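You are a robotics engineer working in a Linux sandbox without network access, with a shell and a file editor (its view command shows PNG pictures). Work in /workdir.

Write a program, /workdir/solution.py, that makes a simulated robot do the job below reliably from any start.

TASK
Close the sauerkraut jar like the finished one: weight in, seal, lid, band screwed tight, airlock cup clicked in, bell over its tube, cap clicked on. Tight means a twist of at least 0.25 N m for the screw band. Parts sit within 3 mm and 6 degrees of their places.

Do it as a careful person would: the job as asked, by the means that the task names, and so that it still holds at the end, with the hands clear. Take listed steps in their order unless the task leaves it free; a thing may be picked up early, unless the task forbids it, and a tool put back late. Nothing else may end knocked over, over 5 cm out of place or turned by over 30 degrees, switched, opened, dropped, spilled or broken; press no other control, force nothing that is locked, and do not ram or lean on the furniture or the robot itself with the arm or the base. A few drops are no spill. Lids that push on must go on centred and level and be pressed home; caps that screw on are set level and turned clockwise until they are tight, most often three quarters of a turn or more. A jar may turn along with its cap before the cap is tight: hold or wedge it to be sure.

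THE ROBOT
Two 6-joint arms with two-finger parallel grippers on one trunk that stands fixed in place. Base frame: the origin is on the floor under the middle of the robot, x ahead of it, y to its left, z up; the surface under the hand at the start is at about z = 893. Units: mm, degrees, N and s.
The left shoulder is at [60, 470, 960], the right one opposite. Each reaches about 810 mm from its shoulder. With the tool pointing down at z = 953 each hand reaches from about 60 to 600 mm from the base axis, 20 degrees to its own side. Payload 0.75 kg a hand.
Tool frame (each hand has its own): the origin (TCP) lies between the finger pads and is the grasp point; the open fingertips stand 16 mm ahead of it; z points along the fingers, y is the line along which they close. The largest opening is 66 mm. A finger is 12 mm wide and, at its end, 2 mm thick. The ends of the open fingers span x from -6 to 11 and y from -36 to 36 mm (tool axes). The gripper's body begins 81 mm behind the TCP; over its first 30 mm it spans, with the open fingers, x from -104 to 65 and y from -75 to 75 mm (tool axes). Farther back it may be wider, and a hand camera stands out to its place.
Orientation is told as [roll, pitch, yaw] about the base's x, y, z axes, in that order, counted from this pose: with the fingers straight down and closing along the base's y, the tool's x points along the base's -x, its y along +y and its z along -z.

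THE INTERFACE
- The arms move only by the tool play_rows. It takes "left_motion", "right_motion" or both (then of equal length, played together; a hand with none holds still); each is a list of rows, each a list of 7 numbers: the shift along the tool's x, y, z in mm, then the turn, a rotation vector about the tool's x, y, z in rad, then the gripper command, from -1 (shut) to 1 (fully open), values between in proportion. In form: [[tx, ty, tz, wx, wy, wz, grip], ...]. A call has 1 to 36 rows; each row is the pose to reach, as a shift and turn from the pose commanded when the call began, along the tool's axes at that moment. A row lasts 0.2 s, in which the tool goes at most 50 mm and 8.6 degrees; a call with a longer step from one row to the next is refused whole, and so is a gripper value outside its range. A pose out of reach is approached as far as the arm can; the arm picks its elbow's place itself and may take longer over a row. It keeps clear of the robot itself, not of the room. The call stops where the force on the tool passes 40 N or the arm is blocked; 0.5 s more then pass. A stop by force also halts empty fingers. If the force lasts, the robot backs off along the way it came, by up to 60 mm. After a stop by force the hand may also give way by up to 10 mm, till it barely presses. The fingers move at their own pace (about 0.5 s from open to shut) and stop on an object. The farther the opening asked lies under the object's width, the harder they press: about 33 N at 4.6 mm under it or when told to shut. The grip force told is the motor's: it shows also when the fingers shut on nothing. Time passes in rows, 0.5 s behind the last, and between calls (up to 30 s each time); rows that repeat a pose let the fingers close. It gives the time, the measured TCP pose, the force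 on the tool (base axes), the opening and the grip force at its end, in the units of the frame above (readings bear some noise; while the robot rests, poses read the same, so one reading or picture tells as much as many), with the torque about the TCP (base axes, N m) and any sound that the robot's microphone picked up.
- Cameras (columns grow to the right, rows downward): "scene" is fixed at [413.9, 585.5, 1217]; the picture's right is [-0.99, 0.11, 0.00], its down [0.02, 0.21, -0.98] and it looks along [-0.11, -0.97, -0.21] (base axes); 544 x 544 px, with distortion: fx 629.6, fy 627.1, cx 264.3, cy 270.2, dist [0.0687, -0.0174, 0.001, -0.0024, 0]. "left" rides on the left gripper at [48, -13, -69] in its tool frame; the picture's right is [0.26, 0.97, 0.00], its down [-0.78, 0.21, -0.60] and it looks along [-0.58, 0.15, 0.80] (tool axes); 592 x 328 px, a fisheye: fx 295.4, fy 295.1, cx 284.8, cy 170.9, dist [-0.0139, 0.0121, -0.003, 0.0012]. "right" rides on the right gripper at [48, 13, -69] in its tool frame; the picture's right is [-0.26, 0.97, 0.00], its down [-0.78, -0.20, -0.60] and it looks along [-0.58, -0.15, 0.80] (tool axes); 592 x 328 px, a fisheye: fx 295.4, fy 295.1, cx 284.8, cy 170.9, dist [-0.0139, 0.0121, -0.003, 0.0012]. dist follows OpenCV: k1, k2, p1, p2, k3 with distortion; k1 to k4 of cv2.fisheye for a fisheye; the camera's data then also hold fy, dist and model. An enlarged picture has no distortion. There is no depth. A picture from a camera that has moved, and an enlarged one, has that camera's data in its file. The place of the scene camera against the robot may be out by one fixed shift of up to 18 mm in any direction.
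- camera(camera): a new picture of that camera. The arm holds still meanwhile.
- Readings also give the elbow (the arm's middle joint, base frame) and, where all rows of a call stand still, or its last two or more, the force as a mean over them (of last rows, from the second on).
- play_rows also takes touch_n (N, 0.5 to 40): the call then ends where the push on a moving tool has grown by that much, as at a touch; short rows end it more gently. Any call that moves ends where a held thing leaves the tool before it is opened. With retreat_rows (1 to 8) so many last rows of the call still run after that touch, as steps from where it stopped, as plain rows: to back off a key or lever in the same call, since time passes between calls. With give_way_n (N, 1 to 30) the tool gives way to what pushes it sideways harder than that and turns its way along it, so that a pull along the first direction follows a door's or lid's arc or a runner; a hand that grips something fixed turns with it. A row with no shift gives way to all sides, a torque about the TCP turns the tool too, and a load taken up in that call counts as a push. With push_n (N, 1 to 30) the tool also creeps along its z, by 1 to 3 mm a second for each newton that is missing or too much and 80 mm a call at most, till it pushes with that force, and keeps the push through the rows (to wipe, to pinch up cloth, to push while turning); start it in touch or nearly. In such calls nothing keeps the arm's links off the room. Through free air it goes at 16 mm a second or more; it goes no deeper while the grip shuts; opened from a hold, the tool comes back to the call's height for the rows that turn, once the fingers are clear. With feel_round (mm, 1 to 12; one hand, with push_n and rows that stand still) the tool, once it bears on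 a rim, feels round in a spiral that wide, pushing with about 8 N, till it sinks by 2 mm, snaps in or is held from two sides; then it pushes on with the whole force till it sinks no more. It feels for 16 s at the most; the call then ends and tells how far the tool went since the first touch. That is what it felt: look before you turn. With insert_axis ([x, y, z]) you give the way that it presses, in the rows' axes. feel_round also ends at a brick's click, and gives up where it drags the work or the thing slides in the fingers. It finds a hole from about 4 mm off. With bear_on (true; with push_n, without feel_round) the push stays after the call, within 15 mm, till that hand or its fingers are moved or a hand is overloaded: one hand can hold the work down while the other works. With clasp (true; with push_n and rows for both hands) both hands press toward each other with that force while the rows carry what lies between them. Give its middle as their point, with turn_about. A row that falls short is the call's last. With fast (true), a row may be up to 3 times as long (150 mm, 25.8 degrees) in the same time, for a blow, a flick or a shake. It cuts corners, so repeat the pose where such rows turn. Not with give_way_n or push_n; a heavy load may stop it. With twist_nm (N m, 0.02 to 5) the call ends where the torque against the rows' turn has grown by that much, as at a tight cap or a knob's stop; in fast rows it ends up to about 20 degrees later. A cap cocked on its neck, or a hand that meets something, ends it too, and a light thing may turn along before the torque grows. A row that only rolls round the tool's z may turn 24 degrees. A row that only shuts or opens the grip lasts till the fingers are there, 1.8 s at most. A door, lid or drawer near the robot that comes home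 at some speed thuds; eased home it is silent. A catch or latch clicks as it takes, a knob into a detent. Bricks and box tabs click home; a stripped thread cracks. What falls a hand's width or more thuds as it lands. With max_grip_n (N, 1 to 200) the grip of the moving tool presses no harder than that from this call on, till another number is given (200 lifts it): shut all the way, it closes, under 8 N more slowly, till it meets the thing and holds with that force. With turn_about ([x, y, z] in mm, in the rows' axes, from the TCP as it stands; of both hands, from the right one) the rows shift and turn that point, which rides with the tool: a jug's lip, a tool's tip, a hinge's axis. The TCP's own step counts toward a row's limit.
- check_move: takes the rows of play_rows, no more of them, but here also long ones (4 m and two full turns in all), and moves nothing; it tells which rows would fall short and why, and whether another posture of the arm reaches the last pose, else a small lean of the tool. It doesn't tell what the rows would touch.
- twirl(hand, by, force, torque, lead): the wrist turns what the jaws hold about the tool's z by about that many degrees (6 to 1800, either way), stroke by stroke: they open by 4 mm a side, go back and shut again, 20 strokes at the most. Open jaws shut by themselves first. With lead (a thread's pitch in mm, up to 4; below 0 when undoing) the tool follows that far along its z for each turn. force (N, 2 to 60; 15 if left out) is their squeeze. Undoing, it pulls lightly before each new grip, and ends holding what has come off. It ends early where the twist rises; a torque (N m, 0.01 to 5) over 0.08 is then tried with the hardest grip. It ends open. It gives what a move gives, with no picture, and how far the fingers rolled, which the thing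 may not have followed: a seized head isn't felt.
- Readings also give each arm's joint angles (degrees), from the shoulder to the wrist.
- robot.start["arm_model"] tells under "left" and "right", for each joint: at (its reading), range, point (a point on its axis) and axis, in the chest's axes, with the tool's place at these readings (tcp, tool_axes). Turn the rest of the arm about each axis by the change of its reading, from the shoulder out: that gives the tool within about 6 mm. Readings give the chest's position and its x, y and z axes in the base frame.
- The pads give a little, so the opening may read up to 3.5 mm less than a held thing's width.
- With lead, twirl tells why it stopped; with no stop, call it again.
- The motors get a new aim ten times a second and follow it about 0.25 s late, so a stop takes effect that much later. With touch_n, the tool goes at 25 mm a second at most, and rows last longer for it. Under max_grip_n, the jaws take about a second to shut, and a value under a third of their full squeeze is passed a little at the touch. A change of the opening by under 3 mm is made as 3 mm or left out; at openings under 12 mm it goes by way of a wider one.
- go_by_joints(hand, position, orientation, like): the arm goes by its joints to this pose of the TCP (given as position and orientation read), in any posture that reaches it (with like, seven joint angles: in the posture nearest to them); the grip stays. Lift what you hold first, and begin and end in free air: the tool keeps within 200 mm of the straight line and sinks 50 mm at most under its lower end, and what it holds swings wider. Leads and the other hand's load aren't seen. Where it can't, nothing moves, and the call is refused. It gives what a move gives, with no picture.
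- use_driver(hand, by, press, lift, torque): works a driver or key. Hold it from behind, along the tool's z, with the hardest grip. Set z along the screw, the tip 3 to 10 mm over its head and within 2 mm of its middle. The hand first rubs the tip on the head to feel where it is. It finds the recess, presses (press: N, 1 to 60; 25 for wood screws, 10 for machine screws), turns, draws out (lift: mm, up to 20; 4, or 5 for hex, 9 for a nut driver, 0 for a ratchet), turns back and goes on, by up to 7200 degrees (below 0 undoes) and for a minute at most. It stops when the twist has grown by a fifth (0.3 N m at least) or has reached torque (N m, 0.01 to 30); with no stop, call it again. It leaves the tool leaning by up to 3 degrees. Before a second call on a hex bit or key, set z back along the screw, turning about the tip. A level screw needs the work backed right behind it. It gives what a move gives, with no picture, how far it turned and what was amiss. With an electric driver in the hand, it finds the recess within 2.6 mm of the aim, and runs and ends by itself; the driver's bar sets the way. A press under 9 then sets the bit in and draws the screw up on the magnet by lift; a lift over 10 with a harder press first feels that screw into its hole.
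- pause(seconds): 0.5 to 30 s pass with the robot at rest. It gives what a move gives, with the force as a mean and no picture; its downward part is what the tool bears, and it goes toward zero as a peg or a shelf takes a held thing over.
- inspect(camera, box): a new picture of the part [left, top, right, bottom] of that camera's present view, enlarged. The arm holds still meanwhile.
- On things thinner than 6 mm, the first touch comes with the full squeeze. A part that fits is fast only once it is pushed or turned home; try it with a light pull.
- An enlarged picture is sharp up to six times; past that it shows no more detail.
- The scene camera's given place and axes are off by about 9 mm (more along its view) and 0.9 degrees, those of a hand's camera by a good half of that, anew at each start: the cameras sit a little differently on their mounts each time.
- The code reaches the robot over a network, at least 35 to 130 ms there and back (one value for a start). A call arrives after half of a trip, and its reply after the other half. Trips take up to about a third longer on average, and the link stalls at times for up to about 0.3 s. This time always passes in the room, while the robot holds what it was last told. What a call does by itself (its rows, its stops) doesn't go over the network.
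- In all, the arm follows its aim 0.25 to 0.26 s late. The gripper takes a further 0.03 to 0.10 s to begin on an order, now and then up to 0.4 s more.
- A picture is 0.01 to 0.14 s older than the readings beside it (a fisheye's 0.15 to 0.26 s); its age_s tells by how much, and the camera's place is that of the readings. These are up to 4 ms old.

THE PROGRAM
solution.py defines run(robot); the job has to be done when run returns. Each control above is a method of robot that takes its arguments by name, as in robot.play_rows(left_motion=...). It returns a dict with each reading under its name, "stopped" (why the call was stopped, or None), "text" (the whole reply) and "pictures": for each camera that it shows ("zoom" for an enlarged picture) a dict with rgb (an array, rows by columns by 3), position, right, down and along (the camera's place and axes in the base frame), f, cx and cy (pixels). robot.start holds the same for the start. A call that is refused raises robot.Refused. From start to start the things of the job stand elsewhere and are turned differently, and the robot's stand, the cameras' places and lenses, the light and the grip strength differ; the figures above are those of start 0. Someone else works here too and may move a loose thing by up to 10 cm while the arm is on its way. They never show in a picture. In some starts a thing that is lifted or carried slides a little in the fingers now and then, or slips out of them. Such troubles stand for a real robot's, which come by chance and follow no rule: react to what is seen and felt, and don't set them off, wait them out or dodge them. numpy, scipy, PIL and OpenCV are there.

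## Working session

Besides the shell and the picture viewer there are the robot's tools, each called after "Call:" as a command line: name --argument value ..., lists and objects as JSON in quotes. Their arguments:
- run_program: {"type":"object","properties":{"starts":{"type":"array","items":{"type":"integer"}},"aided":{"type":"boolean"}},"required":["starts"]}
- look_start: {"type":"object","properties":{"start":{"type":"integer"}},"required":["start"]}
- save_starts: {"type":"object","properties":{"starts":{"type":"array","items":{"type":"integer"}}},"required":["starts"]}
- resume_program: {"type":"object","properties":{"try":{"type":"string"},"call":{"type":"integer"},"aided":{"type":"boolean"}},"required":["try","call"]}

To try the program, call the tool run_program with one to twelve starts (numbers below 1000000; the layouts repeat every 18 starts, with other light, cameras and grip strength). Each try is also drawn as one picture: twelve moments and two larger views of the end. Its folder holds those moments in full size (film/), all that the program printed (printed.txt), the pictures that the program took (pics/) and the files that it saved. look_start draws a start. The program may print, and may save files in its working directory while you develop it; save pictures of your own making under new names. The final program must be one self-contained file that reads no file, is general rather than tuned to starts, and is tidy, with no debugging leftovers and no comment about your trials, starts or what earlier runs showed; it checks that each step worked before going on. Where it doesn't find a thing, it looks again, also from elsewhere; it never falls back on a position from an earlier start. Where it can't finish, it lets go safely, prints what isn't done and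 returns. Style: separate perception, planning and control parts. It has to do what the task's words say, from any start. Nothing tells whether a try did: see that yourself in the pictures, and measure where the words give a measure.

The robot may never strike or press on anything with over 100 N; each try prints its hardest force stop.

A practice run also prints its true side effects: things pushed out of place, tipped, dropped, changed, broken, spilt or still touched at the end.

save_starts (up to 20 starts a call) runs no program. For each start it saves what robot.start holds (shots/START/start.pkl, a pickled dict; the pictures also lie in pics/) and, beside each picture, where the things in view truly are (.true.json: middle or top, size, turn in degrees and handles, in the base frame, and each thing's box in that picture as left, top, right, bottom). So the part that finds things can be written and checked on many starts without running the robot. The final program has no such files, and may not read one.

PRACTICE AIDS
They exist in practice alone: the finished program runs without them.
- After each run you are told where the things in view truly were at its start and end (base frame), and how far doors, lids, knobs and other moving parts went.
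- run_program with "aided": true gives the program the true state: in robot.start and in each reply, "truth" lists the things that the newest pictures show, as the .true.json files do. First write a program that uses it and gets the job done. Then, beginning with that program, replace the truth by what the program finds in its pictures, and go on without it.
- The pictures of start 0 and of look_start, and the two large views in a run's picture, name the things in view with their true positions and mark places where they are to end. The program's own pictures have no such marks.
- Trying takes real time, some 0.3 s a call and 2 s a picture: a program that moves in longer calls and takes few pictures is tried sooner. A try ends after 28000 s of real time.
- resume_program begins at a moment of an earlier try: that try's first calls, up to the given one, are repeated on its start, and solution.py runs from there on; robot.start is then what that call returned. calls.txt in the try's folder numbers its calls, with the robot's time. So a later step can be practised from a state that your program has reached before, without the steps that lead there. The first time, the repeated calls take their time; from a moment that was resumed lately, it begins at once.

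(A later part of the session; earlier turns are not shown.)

```bash
cd /workdir; cat src/d_planning.py
```

```text
# ================================================================ planning

class Space:
    """What an arm must keep clear of: the table, the scene's bodies, and a map of whatever else stands about."""
    CELL = 5.0
    CELLS = np.mgrid[152.5:850:CELL, -597.5:550:CELL].transpose(1, 2, 0)
    HEIGHTS = np.arange(2.5, 215, CELL)

    def __init__(self, scene):
        self.scene, self.bodies = scene, scene.bodies
        self.set_map(np.ones((*self.CELLS.shape[:2], len(self.HEIGHTS)), bool))

    def set_map(self, filled):
        """Take a map of the filled cells over the table. The table is sure to be there between the things on it."""
        free = np.pad(~filled, ((0, 0), (0, 0), (0, 16)), constant_values=True)
        free[0, 0, 0] = False
        self.field = (self.CELL * (ndimage.distance_transform_edt(free) - 0.5)).astype(np.float32)
        if self.bodies:
            sides = ConvexHull(np.concatenate([body.hull()[:, :2] for body in self.bodies.values()])).equations
            self.bare = np.minimum(self.CELL * ndimage.distance_transform_edt(~filled.any(2)),
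                                   25 - (self.CELLS @ sides[:, :2].T + sides[:, 2]).max(-1))

    @contextlib.contextmanager
    def supposing(self, **bodies):
        """For a while, have these bodies in the space."""
        actual, self.bodies = self.bodies, {**self.bodies, **bodies}
        try:
            yield
        finally:
            self.bodies = actual

    def distance(self, points, skip=()):
        """How near these points come to anything but the table and the skipped bodies."""
        cells = (points - np.r_[self.CELLS[0, 0], self.scene.table + self.HEIGHTS[0]]) / self.CELL
        least = min(60.0, ndimage.map_coordinates(self.field, cells.T, order=1, mode="nearest").min())
        for name, body in self.bodies.items():
            if name not in skip:
                offset = points - body.middle()
                along = offset @ body.axis
                out = np.sqrt(np.maximum(np.sum(offset ** 2, 1) - along ** 2, 0)) - body.radius
                along = np.abs(along) - (body.height - body.low) / 2
                least = min(least, (np.hypot(np.maximum(out, 0), np.maximum(along, 0))
                                    + np.minimum(np.maximum(out, along), 0)).min())
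        return float(least)

    def spots(self, radius, skip=()):
        """Places on the table with this much bare table all round, and how much each has."""
        cells, room = self.CELLS[::2, ::2].reshape(-1, 2), self.bare[::2, ::2].ravel()
        for name, body in self.bodies.items():
            if name not in skip:
                room = np.minimum(room, np.linalg.norm(cells - body.middle()[:2], axis=1) - footprint(body))
        return np.c_[cells, np.full(len(cells), self.scene.table)][room >= radius], room[room >= radius]

    def clearance(self, kinematics, angles, opening, target=(), load=None):
        """Room (mm) round an arm and its load. The fingers may touch the target bodies."""
        joints, _, tool = kinematics.chain(angles)
        hand, table = tool.apply(HAND_POINTS), self.scene.table
        forearm = joints[2] + np.linspace(0, 1, 10)[:, None] * (joints[4] - joints[2])
        front = tool.apply(np.concatenate(both_fingers(FINGER_POINTS, opening) + ([load.hull()] if load else [])))
        room = min(self.distance(hand), self.distance(front, target), self.distance(forearm) - 32,
                   hand[:, 2].min() - table + 3)
        if target:
            return min(room, 8 * (front[:2 * len(FINGER_POINTS), 2].min() - table))
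        return min(room, front[:, 2].min() - table)


def footprint(body):
    """The radius of the table that a body takes up."""
    return np.hypot(body.radius, body.lies() * body.height / 2)


# ---------------------------------------------------------------- routes

def within_reach(kinematics, pose):
    """Joint angles for a pose, drawn in toward the shoulder as far as that takes."""
    wrist = pose.apply(kinematics.wrist) - kinematics.shoulder
    reach, limit = np.hypot(*wrist[:2]), np.sqrt(max((kinematics.span - 12) ** 2 - wrist[2] ** 2, 150 ** 2))
    if reach > limit:
        pose = pose.shifted((limit / reach - 1) * wrist * (1, 1, 0))
    low, high = kinematics.range.T
    return np.clip(kinematics.solve(pose)[0], np.maximum(low + 4, (-180, -180, -180, -180, 14, -180)), high - 4)


def joint_line(kinematics, start, goal, shift=30.0):
    """Evenly spaced joint angles from start to goal, the first left out."""
    coarse = [kinematics.pose(start + share * (goal - start)) for share in np.linspace(0, 1, 5)]
    gaps = np.array([a.gap(b) for a, b in zip(coarse, coarse[1:])]).max(0) * 4
    count = int(max(1, np.ceil(gaps[0] / shift), np.ceil(gaps[1] / 7), np.ceil(np.abs(goal - start).max() / 9)))
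    return [start + k / count * (goal - start) for k in range(1, count + 1)]


def plan_route(space, kinematics, start, goal, opening, load=None):
    """Joint angles that lead from start to goal over the things in between; None if no way is found."""
    def room(angles):
        return space.clearance(kinematics, angles, opening, load=load)

    def raised(angles, height):
        pose = kinematics.pose(angles)
        return within_reach(kinematics, pose.shifted(max(height - pose.p[2], 30) * UP))

    ends = [(kinematics.pose(angles), room(angles) - 2.5) for angles in (start, goal)]

    def clear(corners, margin):
        """Whether a way has the margin; near its ends it may have as little room as they have."""
        for a, b in zip(corners, corners[1:]):
            for angles in joint_line(kinematics, a, b, 14.0):
                pose = kinematics.pose(angles)
                if room(angles) < min([margin] + [there + 0.005 * margin * np.dot(end.gap(pose), (1, 2)) for end, there in ends]):
                    return False
        return True

    def way_up(angles, margin):
        """From an end to where the tool can rise: the end alone, or with a step back from under something."""
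        pose = kinematics.pose(angles)
        if clear([angles, raised(angles, pose.p[2] + 90)], margin):
            return [angles]
        return [angles, within_reach(kinematics, pose @ Pose((0, 0, -75)))]

    lower = min(end.p[2] for end, _ in ends)
    for margin in (22, 12, 5):
        out, home = way_up(start, margin), way_up(goal, margin)[::-1]
        ways = [[start, goal]] + [out + [raised(out[-1], lower + lift), raised(home[0], lower + lift)] + home
                                  for lift in (40, 80, 120, 160, 200, 250)]
        for corners in ways:
            if clear(corners, margin):
                return [angles for a, b in zip(corners, corners[1:]) for angles in joint_line(kinematics, a, b)]
    return None


def posture_cost(space, kinematics, poses, openings, target, load=None):
    """Low where the poses are well within reach and have room; infinite where they don't."""
    ease = min(kinematics.ease(pose) for pose in poses)
    if ease < 0:
        return np.inf
    room = np.inf
    for pose, opening in zip(poses, np.broadcast_to(openings, len(poses))):
        room = min(room, space.clearance(kinematics, kinematics.solve(pose)[0], opening, target, load))
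        if room < 2.5:
            return np.inf
    return 0.4 * max(25 - ease, 0) + 0.12 * max(20 - room, 0) ** 2


def cheapest(entries):
    """Those of these (cost, ...) entries that can be done, the cheapest first."""
    return sorted((entry for entry in entries if np.isfinite(entry[0])), key=lambda entry: entry[0])


# ---------------------------------------------------------------- places to look from

OVERHEAD = 1155.0


def survey_poses(arm):
    """Poses high over the table from which a hand's camera sees it from several sides."""
    for x, y, lean, roll in ((450, 110, 32, 150), (590, 90, 50, 160), (560, 260, 40, 160), (540, 400, 36, 160),
                             (330, 340, 4, 0), (260, 200, 0, 0), (330, 60, 20, 0)):
        place = np.array([x, y * arm.side, OVERHEAD])
        yield Pose(place, tool_axes(heading_of(place - arm.kinematics.shoulder), lean, roll * arm.side))


def plan_overlooks(space, arms, place):
    """(arm, pose) for a few clear views of a place from high above, each from another side."""
    found, chosen = [], []
    for arm, swing, lean, roll in itertools.product(arms, (-35, 0, 35), range(0, 61, 12), (-150, -90, 0, 90, 150)):
        axes = tool_axes(heading_of(place - arm.kinematics.shoulder) + swing, lean, roll)
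        along, eye = axes @ arm.camera.mount.R[:, 2], axes @ arm.camera.mount.p
        if angle_between(along, -UP) < 55:
            pose = Pose(place - eye - along * (place[2] - eye[2] - OVERHEAD) / along[2], axes)
            sight_line = place + np.linspace(0.2, 1, 16)[:, None] * (pose.p + eye - place)
            cost = posture_cost(space, arm.kinematics, [pose], FULL_OPENING, ()) + 0.3 * angle_between(along, -UP)
            found.append((cost + max(25 - space.distance(sight_line), 0) + 0.01 * arm.pose.gap(pose)[0], arm, pose))
    for _, arm, pose in cheapest(found):
        if all(np.linalg.norm(pose.p - other.p) > 110 for _, other in chosen):
            chosen.append((arm, pose))
    return chosen


# ---------------------------------------------------------------- grasps

class Hold:
    """How a part is taken: its width there, the squeeze (N), the places along its axis and the tool's leans.

    A hold aside from the axis takes a ring by its wall."""

    def __init__(self, width, squeeze, places, leans, aside=0.0, play=14.0):
        self.width, self.squeeze, self.places, self.leans, self.aside = width, squeeze, places, leans, aside
        self.opening = min(FULL_OPENING, width + play)


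# For standing parts the place is the height of the fingertips; for lying ones the lean is toward the foot.
STANDING_HOLDS = {
    "weight": Hold(14.5, 25, [14], range(0, 37, 6)),
    "seal": Hold(8.6, 12, [3], range(0, 43, 6), aside=22.7),
    "lid": Hold(21.8, 20, [11], range(0, 49, 6)),
    "band": Hold(62.2, 25, [5], range(0, 49, 6)),
    "cup": Hold(34.0, 20, [48], range(0, 49, 6)),
    "bell": Hold(20.9, 12, [21], range(0, 49, 6)),
    "cap": Hold(39.8, 14, [3], range(0, 49, 6)),
}
LYING_HOLDS = {"cup": Hold(34.0, 20, [45, 35, 55], range(0, 49, 12))}
# Holds that serve only to shift a part on the table.
SHIFTING_HOLDS = {
    "weight": [Hold(14.5, 25, [14], range(42, 61, 6))],
    "lid": [Hold(21.8, 20, [11], range(54, 61, 6))],
    "band": [Hold(62.2, 25, [9], range(48, 61, 3))],
    "cup": [Hold(34.0, 20, [40, 28, 55], range(-48, 0, 12)), Hold(10.0, 20, [7.5], range(-48, 0, 12), play=9)],
    "bell": [Hold(20.9, 12, [16], range(54, 67, 6))],
}
PAD = np.array([3.0, 0.0, 12.0])
TIP_CORNERS = np.array([(8.2, 0, 16), (-1.8, 0, 16)])
STAND_OFF = np.array([8.0, 0.0, -46.0])
CLOSE_OFF, CLOSE_OPENING = 0.45, 44.0


def resting_frame(body):
    """A frame at the foot of a thing on the table; it turns with a thing that lies."""
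    return Pose(body.base, spin(UP, heading_of(body.axis) if body.lies() else 0))


def lowest_tip(axes):
    """The corner of the shut fingertips that is lowest with these tool axes."""
    return TIP_CORNERS[np.argmin(TIP_CORNERS @ axes[2])]


def upright_grasp(body, height, axes, aside=0.0):
    """The tool's pose for taking a standing part with these axes and the fingertips at this height."""
    pose = Pose(body.base - axes @ (PAD + (0, aside, 0)), axes)
    return pose.shifted((body.base[2] + height - pose.apply(lowest_tip(axes))[2]) * UP)


def grasp_groups(body, hold, outward):
    """Lists of (cost, pose) for taking a part; within a list it sits alike in the fingers."""
    for (rank, place), lean, side in itertools.product(enumerate(hold.places), hold.leans, (0, 180)):
        if body.lies():
            axes = tool_axes(heading_of(-body.axis), lean, side)
            pose = Pose(body.point(place) - axes @ (PAD - (0, 0, 1)), axes)
            if body.distance(pose.apply(FINGER_POINTS + (0, hold.width / 2 + 1, 0))).min() > 0.8:
                yield [(2 * rank + 0.1 * abs(abs(lean) - 24) + 0.2 * abs(roll),
                        pose.turned(spin(body.axis, roll), body.base)) for roll in range(-40, 41, 8)]
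        else:
            for aside in {hold.aside, -hold.aside}:
                yield [(0.25 * lean + 0.04 * abs(swing) + side / 18,
                        upright_grasp(body, place, tool_axes(outward + swing, lean, side), aside))
                       for swing in range(-120, 121, 15)]


def stand_off(pose, share=1.0):
    """The pose from which the tool comes to a grasp, with the part in view."""
    return pose @ Pose(share * STAND_OFF)


def load_pose(load, axes, foot):
    """The tool's pose, with axes near these, that has a load upright with its foot at a point."""
    axes = shortest_turn(axes @ load.axis, UP) @ axes
    return Pose(foot - axes @ load.base, axes)


def plan_settings(space, kinematics, load, axes, opening):
    """(cost, axes) for the headings in which a load, held with these tool axes, can be set on the jar."""
    jar, found = space.bodies["jar"], []
    axes = load_pose(load, axes, jar.base).R
    outward = heading_of(jar.base - kinematics.shoulder) - heading_of(axes[:, 2] - 0.01 * axes[:, 0])
    for swing in range(-75, 76, 15):
        pose = load_pose(load, spin(UP, outward + swing) @ axes, jar.point(jar.height - 12))
        cost = posture_cost(space, kinematics, [pose, pose.shifted(40 * UP)], opening, ("jar",), load)
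        found.append((cost + 0.05 * abs(swing), pose.R))
    return cheapest(found)


def release_height(jar, load, axes, opening, rest):
    """The lowest height of a load's foot at which the opened fingers are still clear of the jar."""
    fingers, height = np.concatenate(both_fingers(FINGER_POINTS, opening)), jar.height + 2
    while height > rest + 1 and jar.distance(load_pose(load, axes, jar.point(height - 0.5)).apply(fingers)).min() > 1.5:
        height -= 0.5
    return height


class Grasp:
    """A way to take a part, kept in the part's resting frame."""

    def __init__(self, arm, hold, body, pose):
        self.arm, self.hold, self.relative = arm, hold, resting_frame(body).inverse() @ pose

    def pose(self, body):
        return resting_frame(body) @ self.relative


def grasp_cost(space, kinematics, pose, hold, name):
    poses = [pose, stand_off(pose), stand_off(pose, CLOSE_OFF), pose.shifted(20 * UP)]
    openings = [hold.opening, FULL_OPENING, max(hold.opening, CLOSE_OPENING), hold.width]
    return posture_cost(space, kinematics, poses, openings, (name,))


def plan_grasps(space, arms, name, for_jar):
    """(cost, grasp) for the ways to take a part, either to set it on the jar or just to shift it."""
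    body, found = space.bodies[name], []
    holds = [(LYING_HOLDS if body.lies() else STANDING_HOLDS)[name]] + ([] if for_jar else SHIFTING_HOLDS.get(name, []))
    for arm, hold in itertools.product(arms, holds):
        kinematics = arm.kinematics
        for group in grasp_groups(body, hold, heading_of(body.base - kinematics.shoulder)):
            for cost, pose in cheapest((cost + grasp_cost(space, kinematics, pose, hold, name), pose) for cost, pose in group)[:1]:
                onward = plan_settings(space, kinematics, body.carried(pose.inverse()), pose.R, hold.opening) if for_jar else [(0,)]
                if onward:
                    found.append((cost + onward[0][0], Grasp(arm, hold, body, pose)))
    return cheapest(found)


def spread_out(spots, costs, count, apart):
    """The indices of the cheapest spots that lie some way apart."""
    taken = []
    for k in np.argsort(costs):
        if len(taken) < count and all(np.linalg.norm(spots[k] - spots[other]) > apart for other in taken):
            taken.append(k)
    return taken


def plan_landings(space, name, grasp):
    """(cost, body, pose) for handy places on the table where a part taken with this grasp can be put down."""
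    body, kinematics, found = space.bodies[name], grasp.arm.kinematics, []
    spots, room = space.spots(footprint(body) + 16, (name,))
    costs = (0.3 * np.maximum(75 - room, 0) + 0.01 * np.linalg.norm(spots - body.base, axis=1)
             + 0.08 * np.abs(np.linalg.norm((spots - kinematics.shoulder)[:, :2], axis=1) - 450))
    for k in spread_out(spots, costs, 10, 35):
        outward = heading_of(spots[k] - kinematics.shoulder) - heading_of(body.base - kinematics.shoulder)
        options = []
        for swing in range(-180, 180, 30):
            move = Pose().turned(spin(UP, outward + swing), body.middle()).shifted((spots[k] - body.middle()) * (1, 1, 0))
            there, pose = body.carried(move), move @ grasp.pose(body)
            cost = costs[k] + grasp_cost(space, kinematics, pose, grasp.hold, name) + 0.01 * abs(swing)
            if body.lies():
                cost += 0.08 * angle_between(there.axis, (kinematics.shoulder - spots[k]) * (1, 1, 0))
            options.append((cost, there, pose))
        found += cheapest(options)[:1 + body.lies()]
    return cheapest(found)


def plan_stagings(space, arms, name):
    """(cost, grasp, pose) for shifting a part to a place from which it can be taken to the jar."""
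    found = []
    for taking, grasp in plan_grasps(space, arms, name, False)[:4]:
        for landing, there, pose in plan_landings(space, name, grasp)[:4]:
            with space.supposing(**{name: there}):
                onward = plan_grasps(space, arms, name, True)
            if onward:
                found.append((taking + 0.3 * landing + onward[0][0], grasp, pose))
                if onward[0][0] < 14:
                    return cheapest(found)
    return cheapest(found)


# ---------------------------------------------------------------- screwing and pressing

NECK_HEIGHT = 98.0
NECK_HOLD = Hold(54.0, 200, [NECK_HEIGHT], ())
TURNING_HEIGHT = 20.0
ROLL_LIMIT = 160.0
CARRY_HEIGHTS = (14.0, 55.0)
# The space that the turning hand sweeps over the jar: radius, from height, to height.
SWEEP = ((46, 150, 199), (82, 199, 228), (121, 228, 400))


def turning_pose(kinematics, jar, foot):
    """The tool upright over the jar, rolled back for a stroke, to hold the band with its foot at this height."""
    return Pose(jar.point(foot + TURNING_HEIGHT), tool_axes(heading_of(jar.base - kinematics.shoulder), 0, -ROLL_LIMIT))


def holding_pose(jar, axes):
    return Pose(jar.point(NECK_HEIGHT) - axes @ PAD, axes)


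def cylinder(base, radius, low, high, axis=UP):
    return Body([Shape([(0, low), (radius, low), (radius, high), (0, high)], "glass")], base, axis)


def carry_poses(start, goal, height):
    return [start.shifted(height * UP), goal.shifted(height * UP)]


def plan_holding(space, holder, jar, there):
    """(cost, axes, axes there, carrying height) for taking the jar by its neck and holding it at a place."""
    kinematics, found = holder.kinematics, []
    sweep = {"sweep %d" % k: cylinder(there.base, *size) for k, size in enumerate(SWEEP)}
    for (lean, roll), swing in itertools.product(((90, 0), (84, 0), (72, 180)), range(-45, 46, 15)):
        start, goal = (holding_pose(body, tool_axes(heading_of(body.base - kinematics.shoulder) + swing, lean, roll))
                       for body in (jar, there))
        cost = 0.05 * abs(swing) + roll / 18 + posture_cost(space, kinematics, [start, stand_off(start)], FULL_OPENING, ("jar",))
        with space.supposing(jar=there, **sweep):
            cost += posture_cost(space, kinematics, [goal, stand_off(goal)], FULL_OPENING, ("jar",))
        if np.isfinite(cost) and there is jar:
            found.append((cost, start.R, goal.R, 0.0))
        elif np.isfinite(cost):
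            for height in CARRY_HEIGHTS:
                first, last = carry_poses(start, goal, height)
                way = [first.toward(last, share) for share in np.linspace(0, 1, 9)]
                with space.supposing(jar=cylinder(-UP, 1, 0, 1)):
                    carrying = posture_cost(space, kinematics, way, NECK_HOLD.width, ("jar",), jar.carried(start.inverse()))
                found.append((cost + carrying + 0.2 * height, start.R, goal.R, height))
    return cheapest(found)


def plan_screwing(space, arms):
    """(cost, turner, holder, place, plan of the hold) for screwing the band on, with the jar where it is or near by.

    The turning hand has to stand upright over the jar, which it can do only near its own shoulder."""
    jar, found = space.bodies["jar"], []
    spots, room = space.spots(jar.radius + 10, ("jar",))
    spots, room = np.r_[[jar.base], spots], np.r_[100, room]
    for turner, holder in (arms, arms[::-1]):
        hovers = (turning_pose(turner.kinematics, Body(jar.shapes, spot), RESTS["band"] + 35) for spot in spots)
        ease, moved = np.array([turner.kinematics.ease(pose) for pose in hovers]), np.linalg.norm(spots - jar.base, axis=1)
        costs = 8 * (moved > 0) + 0.08 * moved + 0.3 * np.maximum(65 - room, 0) + np.where(ease < 2, np.inf, np.maximum(9 - ease, 0))
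        for k in spread_out(spots, costs, 6, 22):
            if np.isfinite(costs[k]):
                there = Body(jar.shapes, spots[k]) if k else jar
                found += [(costs[k] + cost, turner, holder, there, hold) for cost, *hold in plan_holding(space, holder, jar, there)[:1]]
    return cheapest(found)


def pressing_pose(axes, point):
    return Pose(point - axes @ lowest_tip(axes), axes)


def plan_pressing(space, arms):
    """(cost, arm, axes) for pressing down on the middle of the jar's top with the shut fingertips."""
    jar, found = space.bodies["jar"], []
    for arm, lean in itertools.product(arms, range(12, 37, 3)):
        axes = tool_axes(heading_of(jar.base - arm.kinematics.shoulder), lean)
        poses = [pressing_pose(axes, jar.point(jar.height + gap)) for gap in (-15, 22)]
        found.append((lean + posture_cost(space, arm.kinematics, poses, FULL_OPENING, ("jar",)), arm, axes))
    return cheapest(found)
```

```bash
cd /workdir; cat src/e_control.py; cat lib/exp.py lib/rec.py lib/truth.py lib/surv.py
```

```text
# ================================================================ control

class Slack:
    """How far each joint stays behind its command: a sag, plus friction against its last motion."""
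    FRICTION = np.array([0.2, 0.65, 0.5, 0.25, 0.33, 0.25])

    def __init__(self):
        self.state = np.c_[np.zeros(6), self.FRICTION]
        self.cov = np.array([np.diag([0.4, 0.3 * f]) ** 2 for f in self.FRICTION])

    def doubt(self, degrees):
        self.cov[:, 0, 0] += degrees ** 2

    def learn(self, lag, ways, moved):
        """Take in the lag after a move; only joints that slid tell anything."""
        for i in np.flatnonzero(ways * moved > 0.12):
            rate = np.array([1.0, ways[i]])
            gain = self.cov[i] @ rate / (rate @ self.cov[i] @ rate + 0.11 ** 2)
            self.state[i] += gain * (lag[i] - rate @ self.state[i])
            self.cov[i] -= np.outer(gain, rate @ self.cov[i])
        self.state[:, 1] = np.clip(self.state[:, 1], 0.3 * self.FRICTION, 2 * self.FRICTION)

    def lead(self, ways):
        return self.state[:, 0] + ways * self.state[:, 1]


class Arm:
    """Moves one arm in true (calibrated) coordinates."""
    ROWS = 36
    STIFFNESS = np.array([43.0, 255.0, 230.0, 40.0, 55.0, 10.0])  # N m per radian

    def __init__(self, robot, hand):
        self.robot, self.hand, self.reply = robot, hand, robot.start
        self.kinematics = Kinematics(robot.start, hand)
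        self.camera = Camera(robot.start, hand, self.kinematics)
        self.command, self.slack = read_pose(robot.start, hand), Slack()
        self.opening, self.load, self.adrift, self.snaps = FULL_OPENING, None, False, 0
        self.side = 1 if hand == "left" else -1

    def reading(self, name):
        return self.reply[f"{self.hand}_{name}"]

    @property
    def angles(self):
        return self.kinematics.solve(read_pose(self.reply, self.hand))[0] + self.camera.offsets

    @property
    def pose(self):
        return self.kinematics.pose(self.angles)

    @property
    def width(self):
        return self.reading("grip_width")

    def send(self, poses, **options):
        """Play poses of the robot's own reckoning as rows. Returns why it stopped, or None."""
        grip = float(np.clip(2 * self.opening / FULL_OPENING - 1, -1, 1))
        for first in range(0, len(poses), self.ROWS):
            part, back = poses[first:first + self.ROWS], self.command.inverse()
            rows = [[*step.p.tolist(), *turn_of(step.R).tolist(), grip] for step in (back @ pose for pose in part)]
            self.reply = self.robot.play_rows(**{self.hand + "_motion": rows}, **options)
            self.command = part[-1]
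            self.snaps += any(line.startswith("heard") and ("snap" in line or "click" in line)
                              for line in self.reply["text"].splitlines())
            if self.reply["stopped"]:
                # The robot's aim is now somewhere near the place it has got to; the next free move tells where.
                self.command, self.adrift = read_pose(self.reply, self.hand), True
                return self.reply["stopped"]
        return None

    def follow(self, path, rest=True, **options):
        """Go through a list of joint angles, leading each joint by its slack. Returns why it stopped, or None."""
        start = last = self.angles
        ways, turned_at, aims = np.zeros(6), start.copy(), []
        for angles in path:
            new = np.where(np.abs(angles - last) > 0.03, np.sign(angles - last), ways)
            turned_at = np.where(new != ways, last, turned_at)
            last = np.where(np.abs(angles - last) > 0.03, angles, last)
            ways = new
            aims.append(angles - self.camera.offsets + self.slack.lead(ways))
        lead = self.slack.lead(ways)
        if rest:
            aims += [aims[-1], aims[-1], path[-1] - self.camera.offsets + self.slack.lead(0.3 * ways)]
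        poses = [self.command]
        for aim in aims:
            poses += steps(poses[-1], self.kinematics.pose(aim), 45, 8)
        stopped = self.send(poses[1:], **options)
        self.slack.doubt(min(0.3, 0.02 + 0.01 * np.abs(self.angles - start).max()))
        if self.adrift and not stopped and not self.load and self.opening > self.width - 1:
            self.command = self.kinematics.pose(self.angles - self.camera.offsets + self.slack.lead(0.3 * ways))
            self.adrift = False
        elif not stopped and not self.adrift:
            self.slack.learn(path[-1] + lead - self.angles, ways, self.angles - turned_at)
        return stopped

    def slide(self, *goals, speed=20, **options):
        """Go straight to each of these poses, by at most speed mm a row."""
        poses = [self.pose]
        for goal in goals:
            poses += steps(poses[-1], goal, speed, min(6, 0.6 * speed))
        return self.follow([self.kinematics.solve(pose)[0] for pose in poses[1:]], **options)

    def settle(self, goal, point=FINGERTIPS, tolerance=0.7, tries=5):
        """Nudge the joints till a point of the tool is where the goal has it. Returns the miss (mm)."""
        for attempt in range(tries + 1):
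            pose = self.pose
            miss = np.r_[goal.apply(point) - pose.apply(point), np.degrees(turn_of(goal.R @ pose.R.T))]
            if attempt == tries or np.linalg.norm(miss[:3]) < tolerance and np.linalg.norm(miss[3:]) < 1.5:
                return float(np.linalg.norm(miss[:3]))
            change = joint_nudge(self.kinematics.rates(self.angles, point), miss)
            before = self.angles
            self.follow([before + change])
            stuck = (change != 0) & ((self.angles - before) * np.sign(change) < 0.06)
            self.slack.state[stuck, 0] += 0.1 * np.sign(change[stuck])

    def bear(self, rest, force, point, rows=4):
        """From a command at rest, wind up the joints' springs so that a point of the tool bears with a force."""
        torques = np.degrees(self.kinematics.rates(self.angles, point)[:3].T @ force) / 1000
        start, goal = self.kinematics.solve(self.command)[0], self.kinematics.solve(rest)[0] + np.degrees(torques / self.STIFFNESS)
        rows = max(rows, int(np.abs(goal - start).max() / 3))
        return self.send([self.kinematics.pose(start + (goal - start) * k / rows) for k in range(1, rows + 1)])

    def roll(self, degrees, step, lead=0.0, **options):
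        """Turn the tool about itself, clockwise as seen from behind, and follow a thread with this lead (mm)."""
        turns = np.linspace(0, degrees, int(np.ceil(abs(degrees) / step)) + 1)[1:]
        return self.send([self.command @ Pose((0, 0, lead * by / 360), spin(UP, by)) for by in turns], **options)

    def grip(self, opening, **options):
        self.opening = opening
        self.send([self.command] * 2, **options)

    def look(self, points):
        """An enlarged picture of the space round these points."""
        picture = self.robot.inspect(camera=self.hand, box=self.camera.box(self.pose, points))["pictures"]["zoom"]
        return self.camera.view(picture, self.width, self.load)

    def look_at(self, body, margin):
        return self.look(body.middle() + (body.hull() - body.middle()) * (1.1 + margin / body.radius))

    def look_round(self):
        """The camera's whole picture."""
        view = self.camera.view(self.robot.camera(camera=self.hand)["pictures"][self.hand], self.width, self.load, WideView)
        cast = view.cast()
        if cast is not None:
            self.camera.casts.append(cast)
            view.white = self.camera.white()
        return view


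def steps(start, goal, shift, angle):
    """Evenly spaced poses from one pose to another, the first left out."""
    distance, turned = start.gap(goal)
    count = int(max(1, np.ceil(distance / shift), np.ceil(turned / angle)))
    return [start.toward(goal, k / count) for k in range(1, count + 1)]


def joint_nudge(rates, miss):
    """Small joint changes that take out a miss, by as few joints as will do: each one that moves adds its own error."""
    weights = np.array([1, 1, 1, 0.5, 0.5, 0.5])
    rates, miss = rates * weights[:, None], miss * weights
    best = (miss @ miss, np.zeros(6))
    for code in range(1, 64):
        used = [i for i in range(6) if code >> i & 1]
        change = np.zeros(6)
        change[used] = np.linalg.solve(rates[:, used].T @ rates[:, used] + 0.05 * np.eye(len(used)), rates[:, used].T @ miss)
        cost = np.sum((rates @ change - miss) ** 2) + 0.08 ** 2 * np.sum(rates[:, used] ** 2)
        if cost < best[0]:
            best = (cost, change)
    return best[1]
import prog
from truth import *
from rec import Rec
import os
def hook(R):
    prog.trace=R.p; os.makedirs('ov',exist_ok=True)
    def show(view,b,others,label):
        im=view.rgb[...,::-1].copy(); o=Outline(view,b,others)
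        if len(o.points):
            off,tr=find_edges(view,o,3)
            for p,bd,f,t in zip(o.pixels,o.border,off,tr):
                c=((0,255,0) if bd else (255,255,0)) if abs(f)<1.5 and t>0.2 else (255,0,255)
                cv2.circle(im,(int(p[0]*16),int(p[1]*16)),26,c,-1,cv2.LINE_AA,4)
        t='%d %s %.2f'%(len(R.log)-1+R.base,label,b.support)
        cv2.putText(im,t,(4,30),0,1,(0,0,0),5);cv2.putText(im,t,(4,30),0,1,(255,255,255),2)
        cv2.imwrite('ov/%03d_%s.jpg'%(len(R.log)-1+R.base,label.replace(' ','_')),im)
    prog.show=show
def checkpoint(J,tag,**extra):
    R=J.robot; J.robot=None
    for a in J.arms: a.robot=None
    pickle.dump((J,len(R.log)-1+R.base,R.truth,extra),open(f'ck_{tag}.pkl','wb')); J.robot=R
    for a in J.arms: a.robot=R
    R.p('CHECKPOINT',tag,len(R.log)-1+R.base)
def restore(robot,path):
    R=Rec(robot); J,R.base,R.truth,extra=pickle.load(open('/workdir/runs/'+path,'rb')); hook(R); J.robot=R
    for a in J.arms: a.robot=R; a.__dict__.setdefault('adrift',False); a.__dict__.setdefault('clicks',0)
    return R,J,extra
def stations(arm):
    s=arm.side; sh=arm.kinematics.shoulder
    for p,lean,roll in (((260,230,1150),0,0),((400,250,1160),22,150),((570,200,1160),42,160),((570,60,1160),52,160),((450,90,1160),35,150),((300,90,1150),15,0)):
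        p=np.array(p)*(1,s,1); yield Pose(p,tool_axes(heading_of(p-sh),lean,roll*s))
def seeded(robot,s):
    R=Rec(robot); hook(R); J=Job(R); T=layout(s); J.space.set_map(true_heights(T),true_surface(T))
    seeds={NAMES[n]:true_body(t) for n,t in T.items() if n in NAMES}; J.bodies.update(seeds)
    for arm in J.arms:
        J.take_over(arm); done=False
        for k,P in enumerate(stations(arm)):
            J.travel(arm,P)
            w=arm.look(arm.pose.apply([(-400,0,400),(48,0,400)])); c=w.cast(); R.log[-1][2]['tag']='wide'
            if c is not None: arm.camera.casts.append(c)
            if not done and k>=3: done=J.calibrate_mount(arm)
            if not done: continue
            for n,b in seeds.items():
                if n in('cup','jar','stand'): continue
                px=arm.camera.pixels(arm.pose,b.middle()); ray=b.middle()-w.pose.p
                if not(100<px[0]<490 and 20<px[1]<300) or nearest(J.scene.hiders(w,n,b),w.pose.p,unit(ray)[None])[0]<np.linalg.norm(ray): continue
                v,f=J.scene.measure(arm,n,J.bodies[n],35 if len(J.scene.calibration.sightings)<30 else 15)
                if f.support>.6 and f.seen>30: J.scene.record(n,v,f,3)
        R.p(arm.hand,'errors',arm.camera.errors,'table',J.scene.table)
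    for n in seeds: R.p(n,J.bodies[n].base-true_body([t for m,t in T.items() if NAMES.get(m)==n][0]).base)
    return R,J
def tr(R,*names):
    inv={v:k for k,v in NAMES.items()}; j=R.truth['sauerkraut jar']
    for n in names:
        t=R.truth[inv[n]]; R.p('  TRUE',n,np.array(t['centre'][:2])-(j['centre'][:2] if n!='jar' else 0.),'z',np.array(t['foot_top_z'])-893,'tilt',t['tilt'],'yaw',t['yaw'])

def odd(r): return [l for l in r['text'].split('\n') if not l.startswith(('left','right','chest','time_s'))]
def peek(R,a,*names):
    R.inspect(camera=a.hand,box=[140,10,450,320]); tr(R,*names)
def overlay(view,b,others=(),label=''):
    im=view.rgb[...,::-1].copy(); o=Outline(view,b,others)
    if len(o.points):
        off,tr=find_edges(view,o,3)
        for p,bd,f,t in zip(o.pixels,o.border,off,tr):
            c=((0,255,0) if bd else (255,255,0)) if abs(f)<1.5 and t>0.2 else (255,0,255)
            cv2.circle(im,(int(p[0]*16),int(p[1]*16)),24,c,-1,cv2.LINE_AA,4)
    cv2.putText(im,label,(4,30),0,1,(0,0,0),5);cv2.putText(im,label,(4,30),0,1,(255,255,255),2); return im
import pickle,time,numpy as np
class Rec:
    """dev wrapper: logs calls"""
    def __init__(s,robot):
        s.r=robot; s.start=robot.start; s.Refused=robot.Refused; s.log=[('start',{},robot.start)]; s.truth={}; s.tag=''; s.base=0; s.f=open('out.txt','w'); s.note(robot.start)
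    def note(s,r):
        for t in r.get('truth',[]) or []: s.truth[t['name']]=t
    def __getattr__(s,name):
        if name.startswith('__'): raise AttributeError(name)
        def f(**kw):
            t=time.time(); r=getattr(s.r,name)(**kw); r['wall']=(t,time.time()); s.note(r); r['tag']=s.tag; s.log.append((name,kw,r)); return r
        return f
    def p(s,*a):
        print(f'[{len(s.log)-1+s.base}]',*[np.round(x,2) if isinstance(x,(np.ndarray,float,np.floating)) else x for x in a],file=s.f,flush=True)
    def save(s): pickle.dump(s.log,open('log.pkl','wb'))
np.set_printoptions(suppress=True,linewidth=170)
from prog import *
import json,glob,pickle
NAMES={"pickle weight":'weight',"jar seal":'seal',"airlock lid":'lid',"screw band":'band',"airlock cup":'cup',"airlock bell":'bell',"dust cap":'cap',"sauerkraut jar":'jar',"airlock stand":'stand',"finished kraut jar":'finished jar'}
def true_body(t):
    n=NAMES[t['name']]; ax=UP
    if t['tilt']>45: ax=level(t['yaw']+(-90 if t.get('flip') else 90))
    return Body(SHAPES[n],np.array(t['centre'])-ax*t['size'][2]/2,ax)
def layout(s):
    T={}
    for f in glob.glob(f'/workdir/shots/{s%18}/pics/*.true.json'):
        for t in json.load(open(f))['things']: T[t['name']]=t
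    T['airlock cup']['flip']=s%18 in(0,2,4,5,7,10,11,17)
    st=T['airlock stand']; R=spin(UP,st['yaw']-180); c=np.array(st['centre'])*(1,1,0)
    def add(n,d,size,top): T[n]=dict(name=n,centre=list(c+R@np.array([*d,930.])),size=size,yaw=st['yaw'],foot_top_z=[893,893+top],tilt=0)
    for n in list(T):
        if 'waffle' in n: del T[n]
    if 'batter jug' not in T: add('batter jug',(102,-269),[112,145,1],100)
    return T
def true_filled(T):
    st=T['airlock stand']; R=spin(UP,st['yaw']-180); c=np.array([*st['centre'][:2],893.]); g=Space.CELLS
    P=np.stack(np.broadcast_arrays(g[...,:1],g[...,1:],893+Space.HEIGHTS),-1)
    r=np.linalg.norm(g-(c+R@(102,-269,0))[:2],axis=2)
    return (Space.HEIGHTS<np.where(r<62,150-r*.7,0)[...,None])|Blocks(Pose(c+R@(-62,-340,0),R@spin(UP,90)),WAFFLE_IRON).contains(P)
def true_job(s):
    class Rb: start=pickle.load(open(f'/workdir/shots/{s%18}/start.pkl','rb'))
    J=Job(Rb); T=layout(s); J.bodies.update({NAMES[n]:true_body(t) for n,t in T.items() if n in NAMES}); J.space.set_map(true_filled(T)); return J
from exp import *
prog.Fingers=Blocks
def load(s,run='022'):
    d=f'/workdir/runs/{run}_start{s}/'; J,_,T,_=pickle.load(open(d+'ck_survey.pkl','rb')); L=pickle.load(open(d+'log.pkl','rb')); V=[]
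    for i,(name,kw,r) in enumerate(L):
        if 'left_grip_width' in r: last=r
        if name in('camera','inspect'):
            a=J.arms[kw['camera']=='right']; pic=r['pictures']['zoom' if name=='inspect' else a.hand]
            if r['tag'] in('mount',): continue
            v=a.camera.view(pic,last[a.hand+'_grip_width'],WideView if name=='camera' else View); v.tag=r['tag']; v.i=i; v.place=r.get('place'); v.hand=a.hand; V.append(v)
    return J,T,V
```

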